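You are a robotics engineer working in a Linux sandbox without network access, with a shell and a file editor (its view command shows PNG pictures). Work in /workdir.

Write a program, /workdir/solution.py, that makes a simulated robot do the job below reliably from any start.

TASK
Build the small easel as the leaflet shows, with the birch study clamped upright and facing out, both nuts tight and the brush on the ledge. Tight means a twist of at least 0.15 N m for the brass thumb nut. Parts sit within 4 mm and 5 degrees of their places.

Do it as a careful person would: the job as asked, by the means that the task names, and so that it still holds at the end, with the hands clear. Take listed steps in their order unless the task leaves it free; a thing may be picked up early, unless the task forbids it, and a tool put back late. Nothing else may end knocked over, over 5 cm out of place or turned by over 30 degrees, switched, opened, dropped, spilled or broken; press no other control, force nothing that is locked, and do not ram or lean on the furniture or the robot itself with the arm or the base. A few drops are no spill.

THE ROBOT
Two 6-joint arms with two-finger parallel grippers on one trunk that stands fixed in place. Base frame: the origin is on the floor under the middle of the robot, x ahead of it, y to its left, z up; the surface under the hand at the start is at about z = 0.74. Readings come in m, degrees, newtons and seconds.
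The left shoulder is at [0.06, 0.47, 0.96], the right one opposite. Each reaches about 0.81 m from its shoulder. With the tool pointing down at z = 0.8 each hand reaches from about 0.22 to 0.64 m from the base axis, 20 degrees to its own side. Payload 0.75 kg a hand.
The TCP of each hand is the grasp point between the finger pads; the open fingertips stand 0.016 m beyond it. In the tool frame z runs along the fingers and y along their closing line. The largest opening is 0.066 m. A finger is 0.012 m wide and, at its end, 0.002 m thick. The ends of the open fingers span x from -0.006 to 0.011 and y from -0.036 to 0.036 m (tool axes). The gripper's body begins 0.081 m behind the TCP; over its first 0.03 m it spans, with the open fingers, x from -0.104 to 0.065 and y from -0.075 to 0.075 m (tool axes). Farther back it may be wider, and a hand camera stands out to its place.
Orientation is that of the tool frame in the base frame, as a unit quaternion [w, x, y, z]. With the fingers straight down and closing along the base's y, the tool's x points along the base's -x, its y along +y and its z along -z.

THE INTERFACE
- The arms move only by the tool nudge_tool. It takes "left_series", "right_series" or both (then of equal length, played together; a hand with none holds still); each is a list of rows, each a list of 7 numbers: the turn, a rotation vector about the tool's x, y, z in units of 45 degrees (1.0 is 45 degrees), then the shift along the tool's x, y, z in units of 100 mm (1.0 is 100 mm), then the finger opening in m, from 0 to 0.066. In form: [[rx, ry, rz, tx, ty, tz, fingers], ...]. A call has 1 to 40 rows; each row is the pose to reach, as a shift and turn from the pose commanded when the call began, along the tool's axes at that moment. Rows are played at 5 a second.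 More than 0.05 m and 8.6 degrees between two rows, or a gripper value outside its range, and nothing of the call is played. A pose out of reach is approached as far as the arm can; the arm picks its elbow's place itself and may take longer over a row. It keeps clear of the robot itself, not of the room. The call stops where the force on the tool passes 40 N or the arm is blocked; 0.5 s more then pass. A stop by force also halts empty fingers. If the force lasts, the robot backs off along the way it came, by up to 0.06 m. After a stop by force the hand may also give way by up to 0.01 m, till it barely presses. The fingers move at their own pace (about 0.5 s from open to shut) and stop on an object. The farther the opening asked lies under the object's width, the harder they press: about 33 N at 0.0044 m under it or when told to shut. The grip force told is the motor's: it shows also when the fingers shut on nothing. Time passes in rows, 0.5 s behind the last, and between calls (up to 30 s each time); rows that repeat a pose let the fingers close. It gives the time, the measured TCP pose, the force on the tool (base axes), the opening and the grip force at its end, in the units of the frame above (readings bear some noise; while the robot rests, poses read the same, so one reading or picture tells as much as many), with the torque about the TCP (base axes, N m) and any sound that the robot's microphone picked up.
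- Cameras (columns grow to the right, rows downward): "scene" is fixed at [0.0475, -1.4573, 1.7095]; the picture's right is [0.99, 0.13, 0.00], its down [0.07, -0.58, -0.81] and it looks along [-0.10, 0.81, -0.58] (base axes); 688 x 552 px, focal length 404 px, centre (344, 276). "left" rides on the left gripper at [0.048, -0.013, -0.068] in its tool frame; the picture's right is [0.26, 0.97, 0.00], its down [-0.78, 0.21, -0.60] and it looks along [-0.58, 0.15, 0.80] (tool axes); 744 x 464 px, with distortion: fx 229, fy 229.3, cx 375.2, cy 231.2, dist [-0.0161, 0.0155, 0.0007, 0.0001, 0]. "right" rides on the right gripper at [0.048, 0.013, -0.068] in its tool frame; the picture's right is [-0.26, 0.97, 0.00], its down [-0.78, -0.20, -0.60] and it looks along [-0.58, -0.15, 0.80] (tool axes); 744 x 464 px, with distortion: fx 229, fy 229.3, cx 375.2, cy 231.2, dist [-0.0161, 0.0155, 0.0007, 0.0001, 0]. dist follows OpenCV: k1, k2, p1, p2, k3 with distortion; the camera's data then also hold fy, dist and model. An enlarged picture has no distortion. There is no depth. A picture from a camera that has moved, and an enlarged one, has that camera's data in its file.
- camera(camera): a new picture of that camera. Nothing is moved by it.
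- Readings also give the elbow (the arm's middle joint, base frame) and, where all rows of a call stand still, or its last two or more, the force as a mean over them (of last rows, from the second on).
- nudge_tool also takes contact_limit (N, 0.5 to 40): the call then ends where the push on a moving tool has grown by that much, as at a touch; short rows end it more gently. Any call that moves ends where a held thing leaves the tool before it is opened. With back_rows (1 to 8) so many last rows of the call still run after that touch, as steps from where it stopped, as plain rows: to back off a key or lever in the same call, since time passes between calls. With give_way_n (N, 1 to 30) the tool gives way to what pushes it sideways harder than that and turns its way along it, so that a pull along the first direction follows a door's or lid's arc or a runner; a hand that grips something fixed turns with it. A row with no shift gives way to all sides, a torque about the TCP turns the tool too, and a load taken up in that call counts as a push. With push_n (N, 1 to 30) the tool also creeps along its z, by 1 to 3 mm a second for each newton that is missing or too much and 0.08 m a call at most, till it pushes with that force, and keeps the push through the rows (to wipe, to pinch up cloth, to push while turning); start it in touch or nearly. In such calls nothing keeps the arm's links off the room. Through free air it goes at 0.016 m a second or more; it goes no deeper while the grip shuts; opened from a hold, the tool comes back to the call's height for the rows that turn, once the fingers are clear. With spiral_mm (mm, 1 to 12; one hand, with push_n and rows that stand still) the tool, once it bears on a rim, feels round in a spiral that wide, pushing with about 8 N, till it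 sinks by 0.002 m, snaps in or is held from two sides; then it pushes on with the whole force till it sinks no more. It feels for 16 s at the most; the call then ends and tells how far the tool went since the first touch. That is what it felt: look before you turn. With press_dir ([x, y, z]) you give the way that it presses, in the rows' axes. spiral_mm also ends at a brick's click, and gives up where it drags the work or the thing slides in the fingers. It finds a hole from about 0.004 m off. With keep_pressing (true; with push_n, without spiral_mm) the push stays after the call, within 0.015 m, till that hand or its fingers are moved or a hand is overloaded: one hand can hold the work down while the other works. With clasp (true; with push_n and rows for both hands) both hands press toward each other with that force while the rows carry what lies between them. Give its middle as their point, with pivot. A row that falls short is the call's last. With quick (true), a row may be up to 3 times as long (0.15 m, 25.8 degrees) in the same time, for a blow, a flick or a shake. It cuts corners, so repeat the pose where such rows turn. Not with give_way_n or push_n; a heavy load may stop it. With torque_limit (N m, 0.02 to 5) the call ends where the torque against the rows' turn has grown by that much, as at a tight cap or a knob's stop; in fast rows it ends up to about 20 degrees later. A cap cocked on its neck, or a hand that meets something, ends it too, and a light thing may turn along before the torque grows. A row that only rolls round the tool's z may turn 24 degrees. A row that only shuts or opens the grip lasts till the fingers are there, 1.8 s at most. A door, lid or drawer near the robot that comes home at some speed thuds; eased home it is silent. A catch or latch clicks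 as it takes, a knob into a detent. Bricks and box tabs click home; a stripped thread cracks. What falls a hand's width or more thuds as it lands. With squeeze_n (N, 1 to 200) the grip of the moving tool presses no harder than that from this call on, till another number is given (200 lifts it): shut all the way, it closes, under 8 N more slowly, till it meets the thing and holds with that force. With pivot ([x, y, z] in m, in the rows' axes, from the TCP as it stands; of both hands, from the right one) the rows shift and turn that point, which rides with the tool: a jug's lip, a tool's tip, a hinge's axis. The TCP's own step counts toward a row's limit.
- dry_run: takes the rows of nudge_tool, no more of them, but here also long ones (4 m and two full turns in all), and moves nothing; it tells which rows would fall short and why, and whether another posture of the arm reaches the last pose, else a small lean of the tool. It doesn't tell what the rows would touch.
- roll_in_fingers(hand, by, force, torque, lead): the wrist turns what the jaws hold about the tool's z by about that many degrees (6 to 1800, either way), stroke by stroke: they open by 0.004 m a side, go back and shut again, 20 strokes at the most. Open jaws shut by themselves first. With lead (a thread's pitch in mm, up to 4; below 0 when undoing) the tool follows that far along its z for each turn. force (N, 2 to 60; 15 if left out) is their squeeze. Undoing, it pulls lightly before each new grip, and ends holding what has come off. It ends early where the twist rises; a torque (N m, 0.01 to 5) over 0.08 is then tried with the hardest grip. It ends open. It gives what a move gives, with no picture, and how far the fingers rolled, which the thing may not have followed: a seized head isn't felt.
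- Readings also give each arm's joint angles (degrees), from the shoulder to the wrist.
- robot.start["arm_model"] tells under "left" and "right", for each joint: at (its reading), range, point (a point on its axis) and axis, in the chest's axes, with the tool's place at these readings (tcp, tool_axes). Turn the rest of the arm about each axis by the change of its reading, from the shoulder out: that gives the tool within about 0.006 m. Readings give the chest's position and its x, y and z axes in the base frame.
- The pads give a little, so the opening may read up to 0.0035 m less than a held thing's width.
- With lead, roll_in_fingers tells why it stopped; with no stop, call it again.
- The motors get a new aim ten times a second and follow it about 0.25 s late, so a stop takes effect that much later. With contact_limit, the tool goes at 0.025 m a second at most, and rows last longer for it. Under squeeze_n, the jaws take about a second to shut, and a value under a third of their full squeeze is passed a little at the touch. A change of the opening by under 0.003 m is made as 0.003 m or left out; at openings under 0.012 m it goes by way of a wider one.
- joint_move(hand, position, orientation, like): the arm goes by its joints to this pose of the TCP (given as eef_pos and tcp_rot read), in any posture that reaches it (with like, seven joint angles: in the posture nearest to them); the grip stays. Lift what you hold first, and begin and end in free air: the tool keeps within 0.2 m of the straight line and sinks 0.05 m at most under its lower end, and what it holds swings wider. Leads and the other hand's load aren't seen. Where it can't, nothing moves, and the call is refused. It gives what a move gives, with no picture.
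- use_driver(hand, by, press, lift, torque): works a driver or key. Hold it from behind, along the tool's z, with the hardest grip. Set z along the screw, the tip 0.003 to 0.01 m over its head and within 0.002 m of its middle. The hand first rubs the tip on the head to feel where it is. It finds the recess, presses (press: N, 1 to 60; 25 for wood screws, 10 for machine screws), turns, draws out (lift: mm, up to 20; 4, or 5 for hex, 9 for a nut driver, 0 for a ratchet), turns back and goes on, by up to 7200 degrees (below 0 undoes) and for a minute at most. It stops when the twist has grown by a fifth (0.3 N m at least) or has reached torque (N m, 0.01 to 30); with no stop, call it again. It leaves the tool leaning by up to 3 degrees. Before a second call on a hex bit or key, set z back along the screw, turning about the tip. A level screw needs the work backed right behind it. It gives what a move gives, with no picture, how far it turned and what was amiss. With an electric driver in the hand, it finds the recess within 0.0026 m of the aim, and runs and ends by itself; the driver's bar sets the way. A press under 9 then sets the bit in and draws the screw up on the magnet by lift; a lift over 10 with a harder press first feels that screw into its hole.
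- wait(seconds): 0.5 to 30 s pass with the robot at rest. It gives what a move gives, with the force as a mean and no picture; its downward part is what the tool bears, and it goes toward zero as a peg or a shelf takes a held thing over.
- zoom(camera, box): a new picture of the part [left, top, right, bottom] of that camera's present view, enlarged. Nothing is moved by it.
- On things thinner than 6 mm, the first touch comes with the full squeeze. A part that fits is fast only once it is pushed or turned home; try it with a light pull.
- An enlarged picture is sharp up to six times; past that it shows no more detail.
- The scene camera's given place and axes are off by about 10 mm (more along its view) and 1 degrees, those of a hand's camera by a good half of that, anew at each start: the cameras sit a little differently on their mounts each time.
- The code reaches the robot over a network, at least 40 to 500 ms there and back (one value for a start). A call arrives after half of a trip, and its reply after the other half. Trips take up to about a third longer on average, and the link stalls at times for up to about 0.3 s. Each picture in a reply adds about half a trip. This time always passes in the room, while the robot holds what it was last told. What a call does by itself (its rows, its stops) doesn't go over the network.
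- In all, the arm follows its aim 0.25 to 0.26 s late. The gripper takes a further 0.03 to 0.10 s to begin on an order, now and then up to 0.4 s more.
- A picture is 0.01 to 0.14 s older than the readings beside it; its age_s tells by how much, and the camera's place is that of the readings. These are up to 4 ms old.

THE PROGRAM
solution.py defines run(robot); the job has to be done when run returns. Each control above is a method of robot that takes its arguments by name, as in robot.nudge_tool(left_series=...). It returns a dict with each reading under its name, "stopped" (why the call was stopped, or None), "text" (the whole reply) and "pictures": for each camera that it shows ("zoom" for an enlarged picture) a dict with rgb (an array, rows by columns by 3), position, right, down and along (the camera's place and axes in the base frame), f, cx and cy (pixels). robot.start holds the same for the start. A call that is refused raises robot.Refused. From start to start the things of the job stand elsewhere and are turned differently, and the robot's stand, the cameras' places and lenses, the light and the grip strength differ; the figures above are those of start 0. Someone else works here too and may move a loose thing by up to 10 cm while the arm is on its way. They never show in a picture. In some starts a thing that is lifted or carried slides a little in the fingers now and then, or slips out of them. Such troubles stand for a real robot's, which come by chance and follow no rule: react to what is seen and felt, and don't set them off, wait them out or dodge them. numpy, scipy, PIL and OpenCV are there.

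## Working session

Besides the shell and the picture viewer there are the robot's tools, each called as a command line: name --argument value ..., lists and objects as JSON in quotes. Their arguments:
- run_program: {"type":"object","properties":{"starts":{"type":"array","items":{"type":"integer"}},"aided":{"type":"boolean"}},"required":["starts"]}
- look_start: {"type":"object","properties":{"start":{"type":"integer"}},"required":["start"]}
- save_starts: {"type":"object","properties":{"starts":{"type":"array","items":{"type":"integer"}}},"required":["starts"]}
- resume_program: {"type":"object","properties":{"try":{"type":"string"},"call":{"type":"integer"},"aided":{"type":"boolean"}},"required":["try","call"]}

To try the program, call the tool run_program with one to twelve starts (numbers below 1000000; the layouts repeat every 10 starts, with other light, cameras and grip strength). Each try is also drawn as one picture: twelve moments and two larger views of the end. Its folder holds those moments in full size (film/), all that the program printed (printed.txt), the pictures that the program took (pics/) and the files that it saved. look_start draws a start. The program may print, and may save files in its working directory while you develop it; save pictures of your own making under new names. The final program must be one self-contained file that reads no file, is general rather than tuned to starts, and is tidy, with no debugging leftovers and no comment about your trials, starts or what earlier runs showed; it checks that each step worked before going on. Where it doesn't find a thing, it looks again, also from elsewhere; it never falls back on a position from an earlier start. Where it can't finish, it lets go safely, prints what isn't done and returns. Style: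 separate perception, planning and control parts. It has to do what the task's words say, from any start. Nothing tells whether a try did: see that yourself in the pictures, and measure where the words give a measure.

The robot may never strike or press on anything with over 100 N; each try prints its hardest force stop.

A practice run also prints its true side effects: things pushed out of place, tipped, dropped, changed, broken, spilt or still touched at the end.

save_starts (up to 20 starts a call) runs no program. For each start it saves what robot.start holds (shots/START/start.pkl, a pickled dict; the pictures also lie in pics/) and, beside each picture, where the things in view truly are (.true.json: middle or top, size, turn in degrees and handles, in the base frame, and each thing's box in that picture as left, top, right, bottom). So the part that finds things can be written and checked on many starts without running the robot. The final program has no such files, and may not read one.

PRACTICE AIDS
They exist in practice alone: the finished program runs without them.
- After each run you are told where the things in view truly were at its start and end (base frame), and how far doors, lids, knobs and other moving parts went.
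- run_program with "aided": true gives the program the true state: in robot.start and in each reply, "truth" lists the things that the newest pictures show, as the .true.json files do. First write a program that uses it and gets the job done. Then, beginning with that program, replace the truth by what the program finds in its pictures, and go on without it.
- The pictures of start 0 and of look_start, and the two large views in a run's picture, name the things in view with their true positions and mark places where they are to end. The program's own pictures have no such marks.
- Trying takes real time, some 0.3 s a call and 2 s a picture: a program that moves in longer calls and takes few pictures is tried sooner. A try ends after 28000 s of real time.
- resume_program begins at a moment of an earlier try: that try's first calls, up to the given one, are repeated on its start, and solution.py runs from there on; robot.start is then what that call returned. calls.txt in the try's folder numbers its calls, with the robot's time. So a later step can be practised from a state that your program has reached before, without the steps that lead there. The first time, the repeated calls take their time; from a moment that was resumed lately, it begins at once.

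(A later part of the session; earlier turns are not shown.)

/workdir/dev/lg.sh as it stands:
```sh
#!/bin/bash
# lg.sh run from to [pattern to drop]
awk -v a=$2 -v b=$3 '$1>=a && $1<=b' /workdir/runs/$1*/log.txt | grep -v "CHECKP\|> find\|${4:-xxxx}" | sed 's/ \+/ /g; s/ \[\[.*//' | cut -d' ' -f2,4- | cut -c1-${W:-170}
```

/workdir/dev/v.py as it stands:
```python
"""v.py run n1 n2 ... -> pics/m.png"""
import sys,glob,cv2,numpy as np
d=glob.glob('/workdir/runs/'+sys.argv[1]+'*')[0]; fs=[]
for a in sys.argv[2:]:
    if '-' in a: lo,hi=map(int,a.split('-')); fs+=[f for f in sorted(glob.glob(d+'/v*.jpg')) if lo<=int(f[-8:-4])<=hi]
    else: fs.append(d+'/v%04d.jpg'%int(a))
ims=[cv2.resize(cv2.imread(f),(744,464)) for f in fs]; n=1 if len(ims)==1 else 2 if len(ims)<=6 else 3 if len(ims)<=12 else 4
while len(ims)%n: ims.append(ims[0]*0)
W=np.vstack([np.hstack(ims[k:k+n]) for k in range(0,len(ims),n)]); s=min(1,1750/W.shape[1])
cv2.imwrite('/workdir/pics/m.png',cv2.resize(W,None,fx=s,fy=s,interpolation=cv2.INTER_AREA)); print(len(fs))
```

View /workdir/pics/m.png

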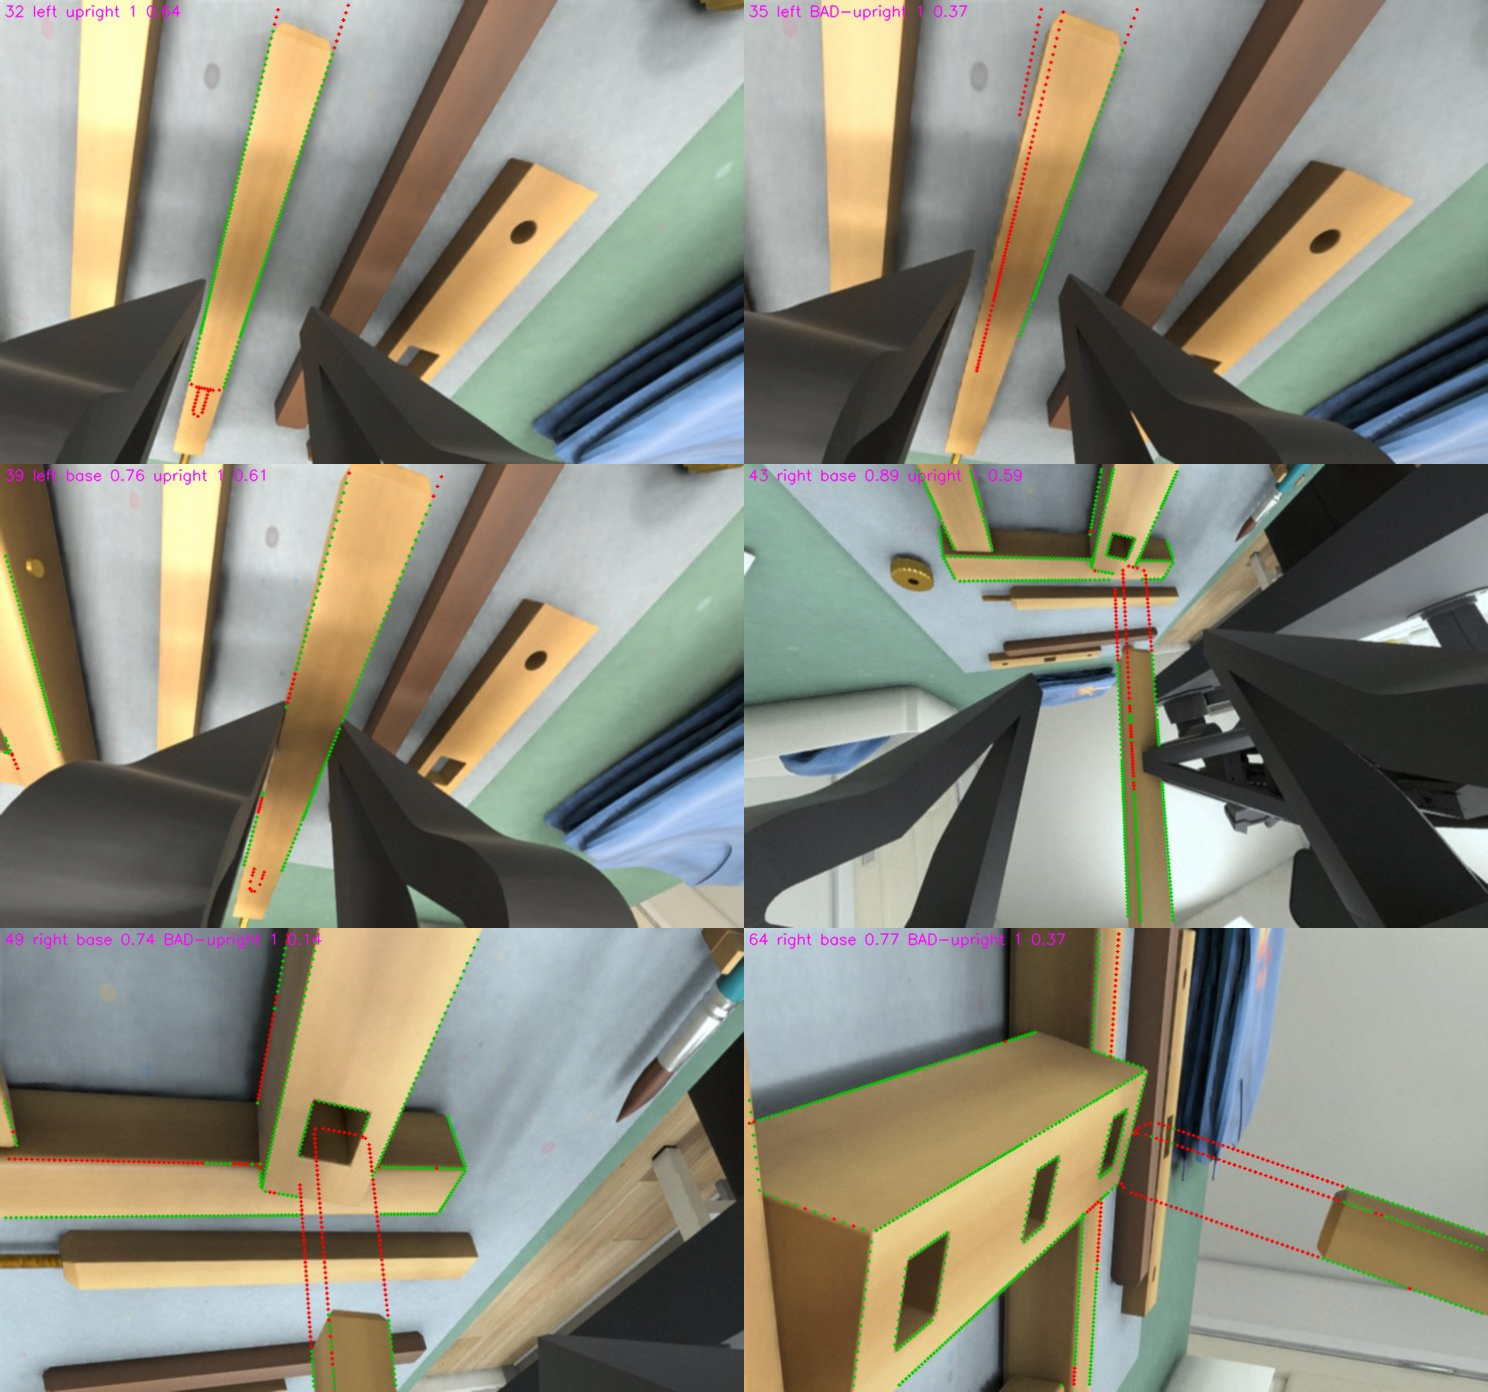

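```bash
cd /workdir; grep -n "STEP\|TROUBLE\|PLAN" runs/018_start8/log.txt | cut -c1-170 | sed 's/ \+/ /g' | cut -d' ' -f2- ; grep -n "STOPPED\|!" runs/018_start8/log.txt | cut -c1-260 | head
```

```text
0 0 STEP 0
25 17 STEP 1
25 17 PLAN upright 1 [left,pinch[ 0. 0. 125.] z[1. 0. 0.] y[0. 1. 0.],seat 0.2] [ -61. 44. 89. 102. 62. -134.]
35 43 PLAN upright 1 [left,pinch[ -0. -0.1 125.4] z[ 1. -0. 0.] y[ 0. 1. -0.],seat 0.0] [ -61. 44. 89. 102. 63. -134.]
59 86 STEP 2
59 86 PLAN upright 2 [left,pinch[ 0. 0. 105.] z[1. 0. 0.3] y[0. 1. 0.],hand over 1.0] [ -67. 39. 81. 108. 61. -130.]
68 103 PLAN upright 2 [left,pinch[ 0.8 -0.2 105. ] z[1. 0. 0.3] y[-0. 1. 0.],hand over 0.8] [-47. 11. 92. 8. 57. 4.]
83 132 PLAN upright 2 [right,pinch[ -0.2 0.1 124.5] z[-0. 0.5 -0.9] y[-1. 0. 0.],seat 0.0] [ 31. 45. 58. 33. 74. -65.]
103 162 STEP 3
103 162 PLAN ledge [right,pinch[-13.8 0. 7.5] z[ 0. 0.1 -1. ] y[1. 0. 0.],hand over 2.4] [ 35. 45. 51. 107. 55. -25.]
113 181 PLAN ledge [right,pinch[-14. -0.8 7.3] z[-0. 0.1 -1. ] y[ 1. -0. -0.],hand over 2.2] [36. 25. 66. 70. 42. 6.]
128 209 PLAN ledge [left,pinch[-13.9 34.7 9.8] z[ 0. -0.9 -0.4] y[1. 0. 0.],seat 0.4] [-31. 52. 83. -93. 56. 119.]
164 265 STEP 4
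164 265 PLAN mast [left,pinch[ 0. 0. 125.] z[1. 0. 0.] y[0. 1. 0.],seat 0.2] [ -65. 54. 68. 93. 64. -120.]
174 284 PLAN mast [left,pinch[ -0.3 0.1 125. ] z[ 1. -0. -0.] y[ 0. 1. -0.],seat 0.0] [ -65. 54. 68. 93. 63. -120.]
197 323 STEP 5
197 323 PLAN study [right,pinch[ 0. -83.5 113. ] z[ 0.1 0.9 -0.3] y[-1. 0.1 -0. ],seat 3.0] [ 22. 33. 94. 86. 59. -112.]
208 342 PLAN study [right,pinch[ -0. -83. 113.4] z[ 0.1 1. -0.2] y[-1. 0.1 -0. ],seat 1.0] [ 21. 36. 95. 95. 65. -120.]
209 350 TROUBLE the right arm has no free way
209 350 PLAN study [right,pinch[ -0. -83. 113.4] z[ 0.1 1. -0.2] y[-1. 0.1 -0. ],seat 1.0] [ 21. 36. 95. 95. 65. -120.]
211 357 TROUBLE the right arm was stopped on its way
218 373 PLAN study [right,pinch[ 0. -83.5 113. ] z[ 0.1 0.9 -0.3] y[-1. 0.1 -0. ],seat 2.9] [ 25. 26. 106. 94. 54. -119.]
229 398 TROUBLE the fingers do not get round the study
229 398 PLAN study [right,pinch[ 0. -83.5 113. ] z[ 0.1 0.9 -0.3] y[-1. 0.1 -0. ],seat 2.9] [ 25. 26. 106. 94. 54. -119.]
249 424 PLAN study [right,pinch[ -0.6 -82.8 115.9] z[ 0. 1. -0.2] y[-1. -0. -0.],hand over 3.1] [ 34. 34. 69. 105. 73. -122.]
274 468 TROUBLE the fingers did not close on the study
274 468 PLAN study [right,pinch[ -1. -78.1 116.2] z[ 0.1 1. -0.3] y[-1. 0.1 0.1],hand over 2.8] [ 29. 19. 76. 94. 65. -130.]
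296 500 TROUBLE the fingers did not close on the study
296 500 PLAN study [right,pinch[ 0.5 -80.2 120.5] z[ 0. 1. -0.2] y[-1. 0. -0.],hand over 2.8] [ 26. 5. 85. 81. 67. -111.]
316 530 TROUBLE the fingers did not close on the study
316 530 PLAN study [right,pinch[ 0.6 -72.3 119.4] z[ 0. 1. -0.1] y[-1. 0. -0.],hand over 2.8] [ 21. 9. 93. 91. 71. -94.]
336 559 TROUBLE the fingers did not close on the study
336 559 PLAN study [right,pinch[ 0.2 -72.2 123.1] z[ 0. 1. -0.2] y[-1. 0. 0.],hand over 2.8] [ 38. 7. 106. 110. 51. -104.]
357 597 TROUBLE the fingers did not close on the study
357 597 PLAN study [right,pinch[ -0. -74.9 123.6] z[ 0. 1. -0.2] y[-1. 0. -0.],hand over 2.8] [ 35. 11. 109. 104. 44. -96.]
363 607 TROUBLE the study has moved
363 607 PLAN study [right,pinch[ 0.3 -62.1 119. ] z[0.1 0.9 0.4] y[-1. 0.1 0. ],hand over 2.8] [ 32. 20. 83. 109. 53. -99.]
382 636 TROUBLE the study is not fitted
337: 211   357    ! nudge_tool stopped in row 10 (right hand): the held thing left the tool; the commanded pose is now the measured one
338: 211   357     move right 286mm  STOPPED err [  29.2 -174.4   46. ] 22.9deg F [0.8 0.2 0.7] w 0.0
```

```bash
cd /workdir; W=170 dev/lg.sh 018_start8 197 275; python dev/v.py 018_start8 201-218
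```

```text
197 see 197 right base 0.89/163 mast 0.83/349
197 = ledge [ 0.7 -0.2 0.5] [ 0. -0.4 0.1]
197 = mast [-0.9 -0.8 -0.5] [-0. 1.6 0.2]
197 = upright 1 [ 0. -0.2 0.8] [-0.3 1.5 0.3]
197 = upright 2 [-1.2 -0.1 0.9] [-0. 1.4 -0.1]
197 STEP 5
197 PLAN study [right,pinch[ 0. -83.5 113. ] z[ 0.1 0.9 -0.3] y[-1. 0.1 -0. ],seat 3.0] [ 22. 33. 94. 86. 59. -112.]
197 > reach_for right study pinch[ 0. -83.5 113. ] z[ 0.1 0.9 -0.3] y[-1. 0.1 -0. ]
198 grip right 25.0 -> 24.6 0.0
199 move right 334mm err [0.4 1.3 0.9] 0.1deg F [-6.1 1.3 1.3] w 24.6
199 grip right 25.0 -> 24.6 0.1
200 see 200 right base 0.84/234 study 0.95/246
201 move right 29mm err [-0.6 0.6 0.2] 0.2deg F [ 0.2 -0.3 0.8] w 24.6
202 see 202 right base 0.78/192 study 0.96/226
203 move right 20mm err [-0.2 1.4 -0.7] 0.4deg F [-0.3 0.1 1.9] w 24.6
204 move right 2mm err [-0.3 0.5 -1.9] 0.2deg F [ 2.5 0. -1.8] w 24.6
205 move right 2mm err [ 0.1 0.2 -0.8] 0.2deg F [ 4.2 -0.5 -2.1] w 24.6
206 grip right 0.0 -> 12.4 22.9
207 move right 50mm err [-1.6 -0.3 -3.3] 0.8deg F [ 0.9 -1.1 -5.3] w 11.9
208 see 208 right base 0.89/241 study 0.97/158
208 PLAN study [right,pinch[ -0. -83. 113.4] z[ 0.1 1. -0.2] y[-1. 0.1 -0. ],seat 1.0] [ 21. 36. 95. 95. 65. -120.]
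208 > park left
209 move left 485mm err [ 1.3 0.6 -0.1] 0.2deg F [ 3.4 -2.8 1.4] w 30.0
209 TROUBLE the right arm has no free way
209 PLAN study [right,pinch[ -0. -83. 113.4] z[ 0.1 1. -0.2] y[-1. 0.1 -0. ],seat 1.0] [ 21. 36. 95. 95. 65. -120.]
209 > park left
210 move left 1mm err [ 0.7 -0.1 -0.5] 0.2deg F [ 2.4 -0.2 1. ] w 30.0
211 ! nudge_tool stopped in row 10 (right hand): the held thing left the tool; the commanded pose is now the measured one
211 move right 286mm STOPPED err [ 29.2 -174.4 46. ] 22.9deg F [0.8 0.2 0.7] w 0.0
211 TROUBLE the right arm was stopped on its way
212 grip left 66.0 -> 65.9 0.0
213 grip right 66.0 -> 65.9 0.0
214 move right 353mm err [-2.3 -0.2 11.8] 1.8deg F [ 1.6 0.5 -0.2] w 65.9
215 see 215 right BAD-base 0.32/82 board 0.74/220 rail 0.88/80 BAD-clamp 0.22/58 brush 0.75/28 nut 2 0.92/14
216 move right 180mm err [-1.4 -0.3 12.4] 1.6deg F [-6.1 -4.3 -3.6] w 65.9
218 see 217 right base 0.68/155 board 0.79/211 BAD-clamp 0.28/53 brush 0.80/15
218 see 218 right study 0.97/441
218 PLAN study [right,pinch[ 0. -83.5 113. ] z[ 0.1 0.9 -0.3] y[-1. 0.1 -0. ],seat 2.9] [ 25. 26. 106. 94. 54. -119.]
218 > reach_for right study pinch[ 0. -83.5 113. ] z[ 0.1 0.9 -0.3] y[-1. 0.1 -0. ]
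219 grip right 25.0 -> 24.6 0.1
220 move right 389mm err [ 4. 1. 10.8] 1.4deg F [0.9 0.3 1.8] w 24.6
220 grip right 25.0 -> 24.6 0.1
221 see 221 right base 0.82/282 study 0.93/188
222 move right 12mm err [4. 0.5 8.4] 1.5deg F [ 1. -0.4 1.1] w 24.6
223 move right 9mm err [ 3.3 -0. 7.7] 1.3deg F [ 1.4 -0.3 0. ] w 24.6
224 move right 33mm err [ 3.5 0.7 10.1] 1.6deg F [-0.2 0.2 1.3] w 24.6
225 move right 11mm err [2.8 0.7 8.6] 1.2deg F [0.1 0.1 1.6] w 24.6
226 see 226 right base 0.83/228 study 0.95/200
227 move right 9mm err [ 2.9 -0.1 7.9] 1.1deg F [-0.5 0.9 1.5] w 24.6
228 move right 8mm err [2.1 1.2 7.4] 0.9deg F [ 0.1 -0.8 1.5] w 24.6
228 > let_go right 0.0250
228 grip right 25.0 -> 24.6 0.0
229 move right 50mm contact err [ 2.7 0. 12.5] 1.6deg F [-0.5 -0.3 -2.9] w 24.6
229 TROUBLE the fingers do not get round the study
229 PLAN study [right,pinch[ 0. -83.5 113. ] z[ 0.1 0.9 -0.3] y[-1. 0.1 -0. ],seat 2.9] [ 25. 26. 106. 94. 54. -119.]
229 > reach_for right study pinch[ 0. -83.5 113. ] z[ 0.1 0.9 -0.3] y[-1. 0.1 -0. ]
230 move right 31mm err [ 1.6 -0. 7.1] 1.3deg F [0. 0.1 0.9] w 24.6
230 grip right 25.0 -> 24.6 0.1
231 see 231 right base 0.86/260 study 0.95/245
232 move right 7mm err [1.1 0.8 5.5] 0.9deg F [-0.6 -0.3 1.7] w 24.6
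233 move right 6mm err [0.9 0.5 5.1] 0.8deg F [-0.3 1.2 0.7] w 24.6
234 move right 5mm err [0.9 0.3 5. ] 0.8deg F [-1.1 1.5 1.2] w 24.6
235 move right 5mm err [1.2 1.1 4.3] 0.7deg F [ 0.9 -0.9 0.6] w 24.6
236 move right 31mm err [1.1 1.2 5.9] 1.1deg F [-0.2 0.2 1.4] w 24.6
237 move right 6mm err [ 1. -0.6 3.1] 0.7deg F [ 2. -0.4 -0.6] w 24.6
238 move right 3mm err [ 1.1 -0.3 3.9] 0.7deg F [-2.1 0.7 0.3] w 24.6
239 move right 4mm err [2. 0.5 4.6] 0.8deg F [-4.4 0. 1.1] w 24.6
240 see 240 right base 0.84/196 study 0.96/231
241 move right 5mm err [1.5 1.4 2.5] 0.5deg F [ 1.6 -0.3 0.9] w 24.6
242 move right 3mm err [-0.2 0.4 1.7] 0.6deg F [-5.1 1. 0.9] w 24.6
243 move right 20mm err [1.6 1.3 4.6] 0.9deg F [ 0.5 -0.6 1.3] w 24.6
244 move right 5mm err [1.1 1.2 3.5] 0.6deg F [-1. 0.1 0.8] w 24.6
245 move right 4mm err [1.1 0.7 3.1] 0.5deg F [0.8 0.9 0.8] w 24.6
246 move right 3mm err [1. 0.8 2.8] 0.5deg F [0.9 1.1 1.3] w 24.6
247 grip right 0.0 -> 12.4 23.0
248 move right 50mm err [-1. -0. 5.7] 0.7deg F [-0.6 0.7 -5.5] w 12.4
249 see 249 right base 0.86/232 study 0.93/160
249 PLAN study [right,pinch[ -0.6 -82.8 115.9] z[ 0. 1. -0.2] y[-1. -0. -0.],hand over 3.1] [ 34. 34. 69. 105. 73. -122.]
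249 > hand_over right study hand over 3.1
250 move right 461mm err [0.2 2.1 0.5] 1.1deg F [-4.9 -2.9 -2.5] w 11.6
251 see 251 right study 0.73/166
251 > reach_for left study pinch[ 0. 83.5 63. ] z[ 0.1 -1. 0. ] y[ 1. 0.1 -0. ]
252 grip left 25.0 -> 25.4 0.0
253 move left 209mm err [ 5.5 1.1 -0.4] 0.8deg F [ 0.4 -0.4 -1.2] w 25.4
253 grip left 25.0 -> 25.4 0.1
254 see 254 left BAD-study 0.53/204
255 move left 49mm err [ 5.4 1.5 -2.5] 0.8deg F [ 0. -0.3 0.5] w 25.4
255 grip left 25.0 -> 25.4 0.0
256 see 256 left study 0.57/161
257 move left 22mm err [ 4.4 2.5 -1.9] 0.9deg F [3.6 0.4 1. ] w 25.4
258 move left 5mm err [ 3.4 0.7 -0.6] 0.6deg F [ 2.6 -0.1 1.5] w 25.4
259 move left 29mm err [ 3.7 1.5 -3.6] 0.6deg F [-3.1 1.6 -1.9] w 25.4
260 move left 5mm err [ 3.4 0.1 -2.9] 0.4deg F [3.4 0. 1.5] w 25.4
261 move left 4mm err [ 2.8 0.1 -3.8] 1.0deg F [ 1.8 -0.3 0.5] w 25.4
262 move left 5mm err [ 1.6 -0.6 -3.8] 0.6deg F [ 2.3 -0.5 -0.3] w 25.4
263 see 263 left BAD-study 0.41/166
264 move left 4mm err [ 2. -0.5 -3.9] 0.7deg F [ 0.9 -0.1 0. ] w 25.4
265 move left 4mm err [ 2. -0.5 -3.8] 0.6deg F [ 1. -0.2 -0.3] w 25.4
266 move left 4mm err [ 2. -0.5 -3.7] 0.6deg F [ 2. -0.1 -0.2] w 25.4
267 move left 4mm err [ 2. -0.5 -3.5] 0.6deg F [ 2. -0.1 -0.2] w 25.4
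268 move left 17mm err [ 4.5 1.1 -3.2] 0.8deg F [-3. 2.2 -2.2] w 25.4
269 move left 6mm err [ 2.9 0.7 -1. ] 0.5deg F [ 2.3 -0.6 0. ] w 25.4
270 move left 3mm err [ 1.9 0.6 -2.7] 0.5deg F [ 2.2 -0.2 0.2] w 25.4
271 move left 3mm err [ 1.8 0.6 -2.6] 0.5deg F [ 1.4 -0.5 0.2] w 25.4
272 grip left 0.0 -> 0.0 16.8
272 > let_go left 0.0250
273 grip left 25.0 -> 25.1 0.1
274 move left 50mm contact err [ 3.2 2.3 -2.8] 0.9deg F [ 2.5 -0.6 1. ] w 25.1
274 TROUBLE the fingers did not close on the study
274 PLAN study [right,pinch[ -1. -78.1 116.2] z[ 0.1 1. -0.3] y[-1. 0.1 0.1],hand over 2.8] [ 29. 19. 76. 94. 65. -130.]
274 > hand_over right study hand over 2.8
275 move right 85mm err [-2.3 -0.7 1.7] 1.1deg F [ 3.7 1.3 -1.9] w 11.6
5
```

View /workdir/pics/m.png

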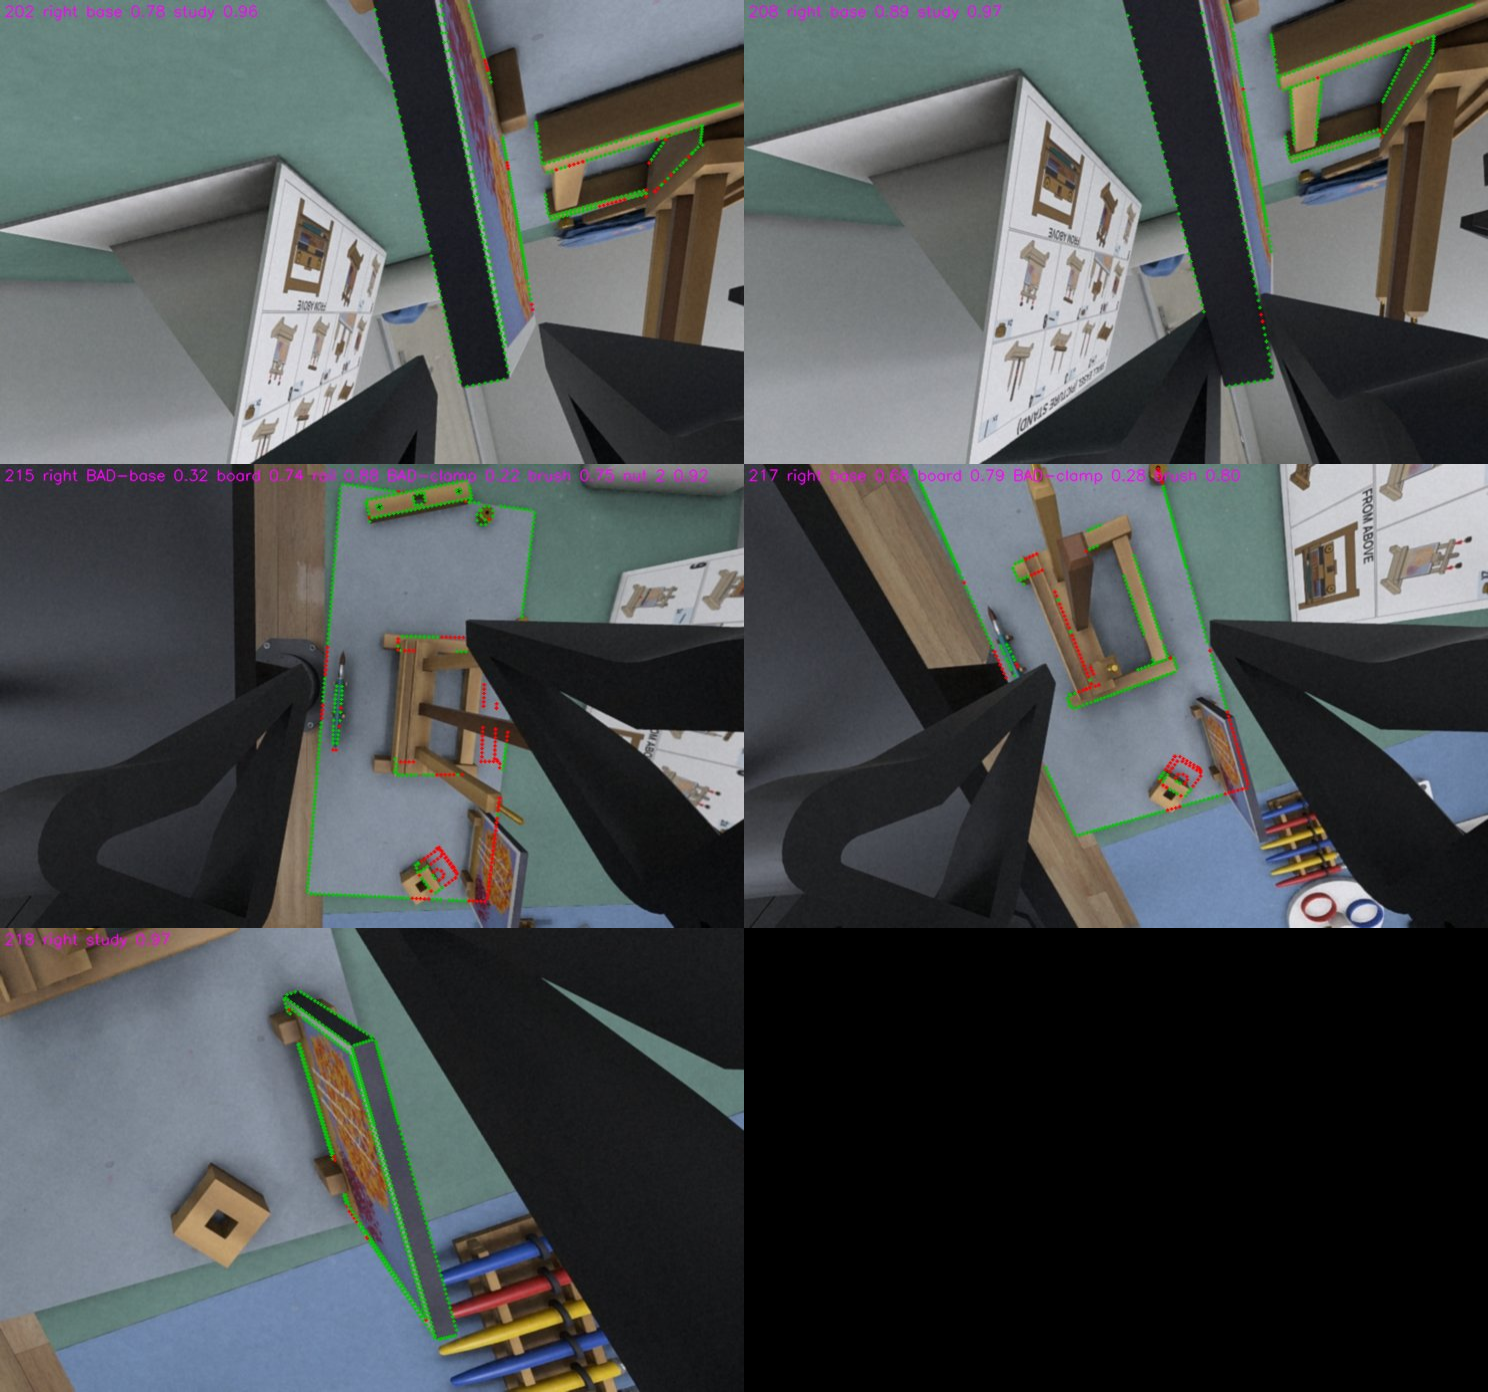

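```bash
cd /workdir; grep "STEP" runs/018_start4/log.txt | tr '\n' ';'; a=$(grep "STEP 5" runs/018_start4/log.txt | awk '{print $1}'); W=150 dev/lg.sh 018_start4 $a 345 'grip\|move.* [0-9]mm\|> line_up\|> lower'
```

```text
   0     0 STEP 0;  31    35 STEP 1;  67    92 STEP 2; 112   161 STEP 3; 168   241 STEP 4; 200   287 STEP 5; 248   376 STEP 6; 297   443 STEP 7;200 see 200 right base 0.98/114 mast 0.78/127
200 = mast [-0.4 -0.2 0. ] [ 0.1 1.4 -0.2]
200 = upright 1 [-0.2 -0.1 0.6] [-0.1 1.3 0.5]
200 = upright 2 [-0.7 0.1 0.8] [0.1 1.4 0.8]
200 = ledge [ 0.4 -0.3 0.6] [-0.1 -0.2 0.2]
200 STEP 5
200 PLAN study [right,pinch[ 0. -83.5 113. ] z[ 0.1 0.9 -0.3] y[-1. 0.1 -0. ],seat 3.0] [ 22. 32. 94. 86. 59. -112.]
200 > reach_for right study pinch[ 0. -83.5 113. ] z[ 0.1 0.9 -0.3] y[-1. 0.1 -0. ]
202 move right 286mm err [ 1.4 -0. 2.8] 0.5deg F [-2.3 0.9 1.4] w 25.2
203 see 203 right base 0.80/209 study 0.96/258
204 move right 31mm err [0.5 1.5 0.1] 0.3deg F [ 0.5 -0.8 0.7] w 25.2
205 see 205 right base 0.75/175 study 0.96/236
206 move right 19mm err [0.3 0.9 0.9] 0.4deg F [0.2 0.2 1.9] w 25.2
208 move right 50mm err [-2.1 4.8 -1.8] 1.0deg F [ 3.3 0.2 -4.3] w 11.5
209 see 209 right base 0.87/222 study 0.95/198
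209 PLAN study [right,pinch[ -0.3 -83.3 113.7] z[ 0. 1. -0.3] y[-1. 0. -0.],hand over 3.2] [ 25. 41. 60. 82. 79. -25.]
209 > hand_over right study hand over 3.2
210 move right 361mm err [-0.3 0.2 -3.7] 0.4deg F [ 7.1 3.3 -2.2] w 11.5
211 see 211 right base 0.95/135 study 0.97/167
211 > reach_for left study pinch[ 0. 83.5 90. ] z[ 0. -1. 0.] y[-1. 0. 0.]
212 > park right
213 move right 429mm err [ 0.7 0.5 -1.4] 0.2deg F [ 2.3 0.2 -0.1] w 11.5
215 move left 234mm err [0.3 0.2 0. ] 0.2deg F [ 2.8 -1.1 -2.2] w 24.8
216 see 216 left study 0.91/707
216 TROUBLE the study has moved
216 PLAN study [right,pinch[ -0.4 -84. 112.7] z[-0. 1. -0.2] y[-1. -0. 0.],hand over 2.9] [ 37. -23. 114. 47. 47. -39.]
216 > hand_over right study hand over 2.9
217 move right 289mm err [ 0.1 0.3 -5. ] 0.8deg F [ 1.6 -0.3 -0.6] w 11.5
218 see 218 right base 0.89/215 study 0.87/166
218 > reach_for left study pinch[ 0. 83.5 90. ] z[ 0. -1. 0.] y[-1. 0. 0.]
219 move left 114mm err [ 0.5 0.9 -1.2] 0.5deg F [-3. 1.8 1.5] w 24.8
220 see 220 left study 0.91/174
221 move left 58mm err [ 1.3 -0.3 -0.4] 0.1deg F [-2.5 1. 1. ] w 24.8
222 see 222 left study 0.91/170
223 move left 30mm err [-0. -0.3 0.3] 0.3deg F [ 0.9 -0.2 -2.4] w 24.8
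224 see 224 left study 0.92/162
226 move left 21mm err [-0.4 0.8 -2.4] 0.4deg F [-2.8 2.6 0.5] w 24.8
228 > let_go right 0.0245
230 move right 50mm contact err [-0.1 0.1 0.1] 0.1deg F [-0.4 0.4 -2.4] w 24.5
231 see 231 left study 0.82/118
231 PLAN study [left,pinch[ 0.2 83.7 89.7] z[-0. -1. 0.] y[-1. 0. -0.],seat 0.6] [ -24. 48. 90. -109. 74. -50.]
232 move left 194mm err [-1.5 1. -2.5] 0.4deg F [-4.3 2.1 0.8] w 11.5
232 > watch right [ 0.5 -0. 0.8] [study,ledge]
233 move right 282mm err [-0.3 0.2 1.4] 0.2deg F [-3.5 -2.5 1. ] w 24.5
234 see 234 left base 0.97/74 ledge 0.80/122 study 0.85/108
235 see 235 right base 1.00/63 ledge 0.78/325 study 0.96/432
235 * study offs [ 1.2 8. 39.8 0.8 8.4 30.1] turn [ 4. -0.5 -0.2] doubt 0.45 pinch [-0. 82.5 78.6] z [ 0.3 -57.2 4.1]
236 move left 30mm err [-0.5 1. -3.9] 0.6deg F [-0.4 0.7 -0.9] w 11.5
239 see 239 left base 0.94/61 ledge 0.79/144 study 0.93/123
240 see 240 right base 0.99/106 ledge 0.82/507 study 0.99/421
240 * study offs [-0.1 0. 10.3 0.1 0. 10.1] turn [0.1 0.3 0.1] doubt 0.29 pinch [-0.1 82.5 78.8] z [ 0.3 -57.2 4.1]
241 move left 13mm contact err [1.9 0.2 3.3] 0.4deg F [-5. 2. 3.7] w 11.5
242 see 242 left base 0.98/82 ledge 0.81/128 study 0.89/126
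243 see 243 right base 0.99/107 ledge 0.80/517 study 0.99/343
243 * study offs [0.7 0.1 0.7 1.3 0.1 1. ] turn [-0.1 0.4 0.2] doubt 0.31 pinch [-0. 82.5 78.8] z [ 0.1 -57.1 4.3]
243 > let_go left
246 move left 50mm contact err [ 1.1 -0.5 1. ] 0.2deg F [ 4.4 -2.2 -3.7] w 24.5
247 see 247 left base 0.97/109 study 0.94/178
248 see 248 right base 0.99/77 study 0.99/391
248 = study [1.2 0.2 1.1] [-0. 1.5 0.1]
248 = mast [-0.4 -0.2 0. ] [ 0.1 1.4 -0.2]
248 = upright 1 [-0.2 -0.1 0.6] [-0.1 1.4 0.5]
248 = upright 2 [-0.7 0.1 0.9] [0. 1.5 0.8]
248 = ledge [ 0.4 -0.6 0.7] [-0.1 -0.2 0.1]
248 STEP 6
248 PLAN clamp [right,pinch[0. 0. 9.] z[ 0.1 0. -1. ] y[0. 1. 0.],hand over 2.1] [ 47. 9. 107. 40. 44. -124.]
248 > reach_for right clamp pinch[0. 0. 9.] z[ 0.1 0. -1. ] y[0. 1. 0.]
249 move right 280mm err [ 0.5 0.5 -0.3] 0.2deg F [-7.3 -1.1 0.3] w 24.5
251 see 251 right clamp 0.88/263
252 move right 30mm err [0.7 1.3 2.1] 0.2deg F [ 1.5 -0.6 0.7] w 63.4
254 see 254 right clamp 0.86/272
255 move right 20mm err [-0.4 1.2 -0.4] 0.2deg F [-0.8 -0.1 1.5] w 63.4
257 move right 50mm err [0.1 1.9 0.7] 0.2deg F [-0.5 0.2 -3.2] w 49.0
258 see 258 right clamp 0.85/267
258 PLAN clamp [right,pinch[1.3 0.1 8. ] z[ 0.1 -0. -1. ] y[-0. 1. -0.],hand over 2.2] [54. 27. 62. 21. 87. 89.]
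258 > hand_over right clamp hand over 2.2
259 move right 437mm err [ 0.1 -0.5 0.4] 0.1deg F [-0.1 -0.4 -2.5] w 49.0
260 see 260 right base 0.77/76 clamp 0.79/265
260 > reach_for left clamp pinch[0. 0. 9.] z[ 0. -1. -0.1] y[-1. -0. 0.]
261 move left 193mm err [-0.6 -0.5 0.6] 0.2deg F [ 1.5 0. -1.6] w 24.5
263 see 263 left clamp 0.68/157
264 move left 49mm err [ 0.8 -0.7 1.1] 0.3deg F [ 5.6 -2.9 -1. ] w 65.9
265 see 265 left clamp 0.68/151
266 move left 30mm err [ 0.2 -0.1 0.3] 0.3deg F [0.9 0.2 1.2] w 65.9
267 see 267 left clamp 0.64/140
268 move left 20mm err [ 0.5 -0.1 0.1] 0.2deg F [0.2 0.1 1.1] w 65.9
269 > let_go right 0.0620
271 move right 50mm contact err [-1.2 0.1 -0. ] 0.2deg F [-4.4 -6. -3.9] w 61.9
272 see 272 left clamp 0.70/260
272 PLAN clamp [left,pinch[ 0.1 -0.2 8.9] z[-0. -1. -0.1] y[-1. 0. 0.],seat 0.9] [-31. 49. 70. -98. 60. -72.]
273 move left 235mm err [-0.1 0.7 -0.5] 0.2deg F [-5.7 3.7 -0.1] w 54.7
273 > watch right [ 0.5 -0. 1. ] [clamp,mast]
274 move right 202mm err [-0.6 0.6 0.4] 0.3deg F [ 5.8 3.7 -0.1] w 61.9
275 see 275 left base 0.85/122 mast 0.71/54 clamp 0.74/226
276 see 276 right base 0.92/107 mast 0.67/40 clamp 0.79/213
276 * clamp offs [ 0.3 1.1 106. ] turn [ 0.4 -0.2 0.1] doubt 0.72 pinch [ 0.1 -0.2 9. ] z [ -0.4 -56.8 -7.4]
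277 move left 20mm err [ 0.1 1.3 -0.5] 0.3deg F [ 1.5 -0.3 1.3] w 54.7
279 see 279 left base 0.70/111 mast 0.72/73 clamp 0.71/251
280 see 280 right base 0.98/107 mast 0.81/49 clamp 0.75/285
280 * clamp offs [-0.4 0.3 85.6] turn [-0. 0.1 0. ] doubt 0.55 pinch [ 0.1 -0.1 9. ] z [ -0.4 -56.8 -7.4]
281 move left 12mm contact err [-0.3 0.4 -0.9] 0.4deg F [ 0.3 -0.8 1.6] w 54.7
282 see 282 left base 0.70/96 mast 0.66/74 clamp 0.72/252
283 see 283 right base 0.97/102 mast 0.91/31 clamp 0.75/280
283 * clamp offs [-0.6 0.5 72.5] turn [0. 0.2 0.2] doubt 0.66 pinch [ 0.1 -0.2 9. ] z [ -0.4 -56.8 -7.4]
284 move left 24mm contact err [-0.2 0.1 -0.1] 0.3deg F [0.7 0.3 1.1] w 54.7
285 see 285 left base 0.84/58 mast 0.71/115 clamp 0.65/220
286 see 286 right base 0.96/89 mast 0.68/64 clamp 0.63/247
286 * clamp offs [-0.9 -1.2 46.2] turn [-0. 0.3 0.2] doubt 0.29 pinch [0.5 0.2 9.7] z [ -0.2 -56.8 -7.4]
287 move left 24mm contact err [ 0.1 -0.7 0.4] 0.2deg F [1.1 0.4 1. ] w 54.7
288 see 288 left base 0.77/53 mast 0.77/125 clamp 0.65/214
289 see 289 right base 0.99/82 mast 0.67/105 clamp 0.77/216
289 * clamp offs [ 0.4 0.1 24.5] turn [-0.1 -0.1 0. ] doubt 0.31 pinch [ 0.2 -0.4 8.8] z [ -0.4 -56.8 -7.5]
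290 move left 27mm contact err [0.4 0.4 3.6] 0.6deg F [1.8 0. 3.3] w 54.7
291 see 291 left base 0.65/43 mast 0.73/113 clamp 0.71/197
292 see 292 right base 0.98/148 mast 0.74/147 clamp 0.75/211
292 * clamp offs [-0.3 0.1 0.8] turn [-0.6 0.2 -0.1] doubt 0.36 pinch [ 0.3 -0.2 9. ] z [ -0.1 -56.8 -7.5]
292 > let_go left
295 move left 50mm contact err [0.3 0.6 0.5] 0.2deg F [ 5.3 -4. -2.5] w 65.9
296 see 296 left base 0.84/111 clamp 0.79/173
297 see 297 right base 0.97/123 clamp 0.72/262
297 = study [1.1 0.2 1.1] [-0. 1.5 0. ]
297 = mast [0.1 0.3 0.5] [-0. 1.4 0.1]
297 = upright 1 [-0.1 -0. 0.6] [-0.1 1.4 0.5]
297 = upright 2 [-0.7 0.1 0.9] [0. 1.5 0.8]
297 = clamp [ 4.1 0.4 -0.7] [0.1 4.6 0.2]
297 = ledge [ 0.4 -0.6 0.7] [-0.1 -0.2 0.1]
297 STEP 7
297 PLAN rail [left,pinch[0. 0. 7.5] z[ 0. -0. -1.] y[-1. -0. 0.],hand over 1.2] [-42. 33. 69. -58. 56. 70.]
297 > reach_for left rail pinch[0. 0. 7.5] z[ 0. -0. -1.] y[-1. -0. 0.]
299 move left 316mm err [ 0.6 1.1 -0.2] 0.4deg F [1.1 0. 1. ] w 42.8
300 see 300 left rail 0.91/261
301 move left 29mm err [0.9 0.2 0.5] 0.1deg F [0.6 0. 1.3] w 42.8
302 see 302 left rail 0.92/249
303 move left 21mm err [0.1 0.4 0.6] 0.3deg F [ 1. -0.1 1.2] w 42.8
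305 move left 50mm err [-0.5 -0.7 0.4] 0.3deg F [-0.3 0.5 -2.7] w 28.8
306 see 306 left rail 0.96/216
306 PLAN rail [left,pinch[0. 0.1 7.6] z[-0. -0. -1.] y[-1. -0. 0.],hand over 0.9] [-49. 9. 84. -13. 39. 37.]
306 > hand_over left rail hand over 0.9
307 move left 410mm err [-0.2 -0.9 2.1] 0.2deg F [ 2.2 -1.8 -1.3] w 28.8
308 see 308 left rail 0.74/216
308 > reach_for right rail pinch[ 0. 25. 7.5] z[ 0. -1. 0.2] y[-1. 0. 0.]
310 move right 141mm err [0.4 0.1 0.1] 0.4deg F [ 0.4 -0.1 -1.8] w 42.8
311 see 311 right rail 0.73/78
311 > park left
312 move left 410mm err [1.3 0. 0.8] 0.2deg F [ 2.8 -0.3 1.4] w 28.8
313 move right 51mm err [ 0.1 -0.4 0. ] 0.2deg F [1. 0.1 1.7] w 42.8
314 TROUBLE the rail has moved
314 PLAN rail [left,pinch[-0. 0. 7.] z[-0. 0. -1.] y[-1. -0. 0.],hand over 1.0] [ -40. -5. 100. -24. 65. -133.]
314 > hand_over left rail hand over 1.0
315 move left 272mm err [ 0.5 -1.4 -1.2] 0.1deg F [-2.7 2.7 -2.7] w 28.8
316 see 316 left base 0.86/121 rail 0.79/215
316 > reach_for right rail pinch[ 0. -25. 7.5] z[ 0. 1. -0.] y[1. 0. 0.]
317 move right 103mm err [-0.6 0.2 -0.3] 0.3deg F [ 1.9 2. -0.5] w 42.8
318 see 318 right rail 0.59/173
318 > park left
319 move left 273mm err [ 0.8 -0.3 0.7] 0.4deg F [ 2.8 -1.4 0.9] w 28.8
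320 move right 50mm err [ 0.8 -0.9 0.5] 0.3deg F [-2.5 -3.9 -1.7] w 42.8
321 see 321 right rail 1.00/15
321 TROUBLE the rail has moved
321 PLAN rail [left,pinch[ 0. -0.6 6.3] z[-0. 0. -1.] y[-1. -0. 0.],hand over 1.1] [ -45. 9. 115. -68. 37. -116.]
321 > hand_over left rail hand over 1.1
322 move left 376mm err [-0.2 0.2 -1. ] 0.1deg F [-0.2 0.3 0.9] w 28.8
323 see 323 left base 0.87/60 rail 0.73/216
323 > reach_for right rail pinch[ 0. -25. 7.5] z[0. 1. 0.2] y[1. 0. 0.]
324 move right 138mm err [-0.1 -0.1 -0.2] 0.5deg F [-5.5 -3.2 -1.8] w 42.8
325 see 325 right rail 0.62/78
325 > park left
326 move left 376mm err [-0.4 0.2 0.7] 0.3deg F [-0.4 -0.2 -2.3] w 28.8
327 move right 52mm err [-0.4 0.9 0.5] 0.4deg F [ 0.7 -0.4 1.6] w 42.8
328 see 328 right base 0.81/65
328 TROUBLE the rail has moved
328 PLAN rail [left,pinch[0.1 0. 7. ] z[-0. -0. -1.] y[-1. -0. 0.],hand over 1.0] [-64. -4. 102. 18. 46. -20.]
328 > hand_over left rail hand over 1.0
329 move left 346mm err [ 0.2 -2. 0.2] 0.1deg F [-0.9 0.9 -1. ] w 28.8
330 see 330 left base 0.82/74 rail 0.66/215
330 > reach_for right rail pinch[ 0. 25. 7.5] z[ 0. -1. 0.2] y[-1. 0. 0.]
331 move right 135mm err [-0.9 0.1 2.1] 0.4deg F [2.1 2.4 0.3] w 42.8
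332 see 332 right rail 0.57/78
332 > park left
333 move left 350mm err [ 0.6 -0.2 0.1] 0.2deg F [ 3.5 -1. 0.7] w 28.8
334 move right 51mm err [-0.6 -1. 1.5] 0.3deg F [2.6 2.4 0.5] w 42.8
335 TROUBLE the rail has moved
335 PLAN rail [left,pinch[-0. 0.7 6.5] z[-0. 0. -1.] y[-1. -0. 0.],hand over 1.0] [-43. 4. 75. -34. 84. 11.]
335 > hand_over left rail hand over 1.0
336 move left 346mm err [-0.2 -0.3 -0.5] 0.3deg F [-2. 2.9 -1.9] w 28.8
337 see 337 left base 0.90/109 rail 0.81/215
337 > reach_for right rail pinch[ 0. 25. 7.5] z[ 0. -1. 0.2] y[-1. 0. 0.]
338 move right 80mm err [-0.2 0.6 0.4] 0.3deg F [5.9 3.5 1.8] w 42.8
339 see 339 right rail 0.62/78
339 > park left
340 move left 347mm err [0. 0.7 0.7] 0.3deg F [ 2.8 -1. 1.5] w 28.8
341 move right 49mm err [-0.4 0. 0. ] 0.4deg F [0.7 0.3 1.4] w 42.8
342 see 342 right rail 0.93/191
342 TROUBLE the rail has moved
342 PLAN rail [left,pinch[-0. -0.2 6.6] z[ 0. -0. -1.] y[-1. -0. -0.],hand over 1.0] [-58. 11. 62. -7. 88. -15.]
342 > hand_over left rail hand over 1.0
342 > park right
343 move right 462mm err [ 0.6 -0.1 -0.2] 0.2deg F [3.1 1.3 0.9] w 42.8
344 move left 380mm err [ 2. -0.3 -0.4] 0.4deg F [-1.8 2.5 -2.6] w 28.8
345 see 345 left base 0.93/70 rail 0.89/215
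345 > reach_for right rail pinch[ 0. 25. 7.5] z[ 0. -1. 0.2] y[-1. 0. 0.]
```

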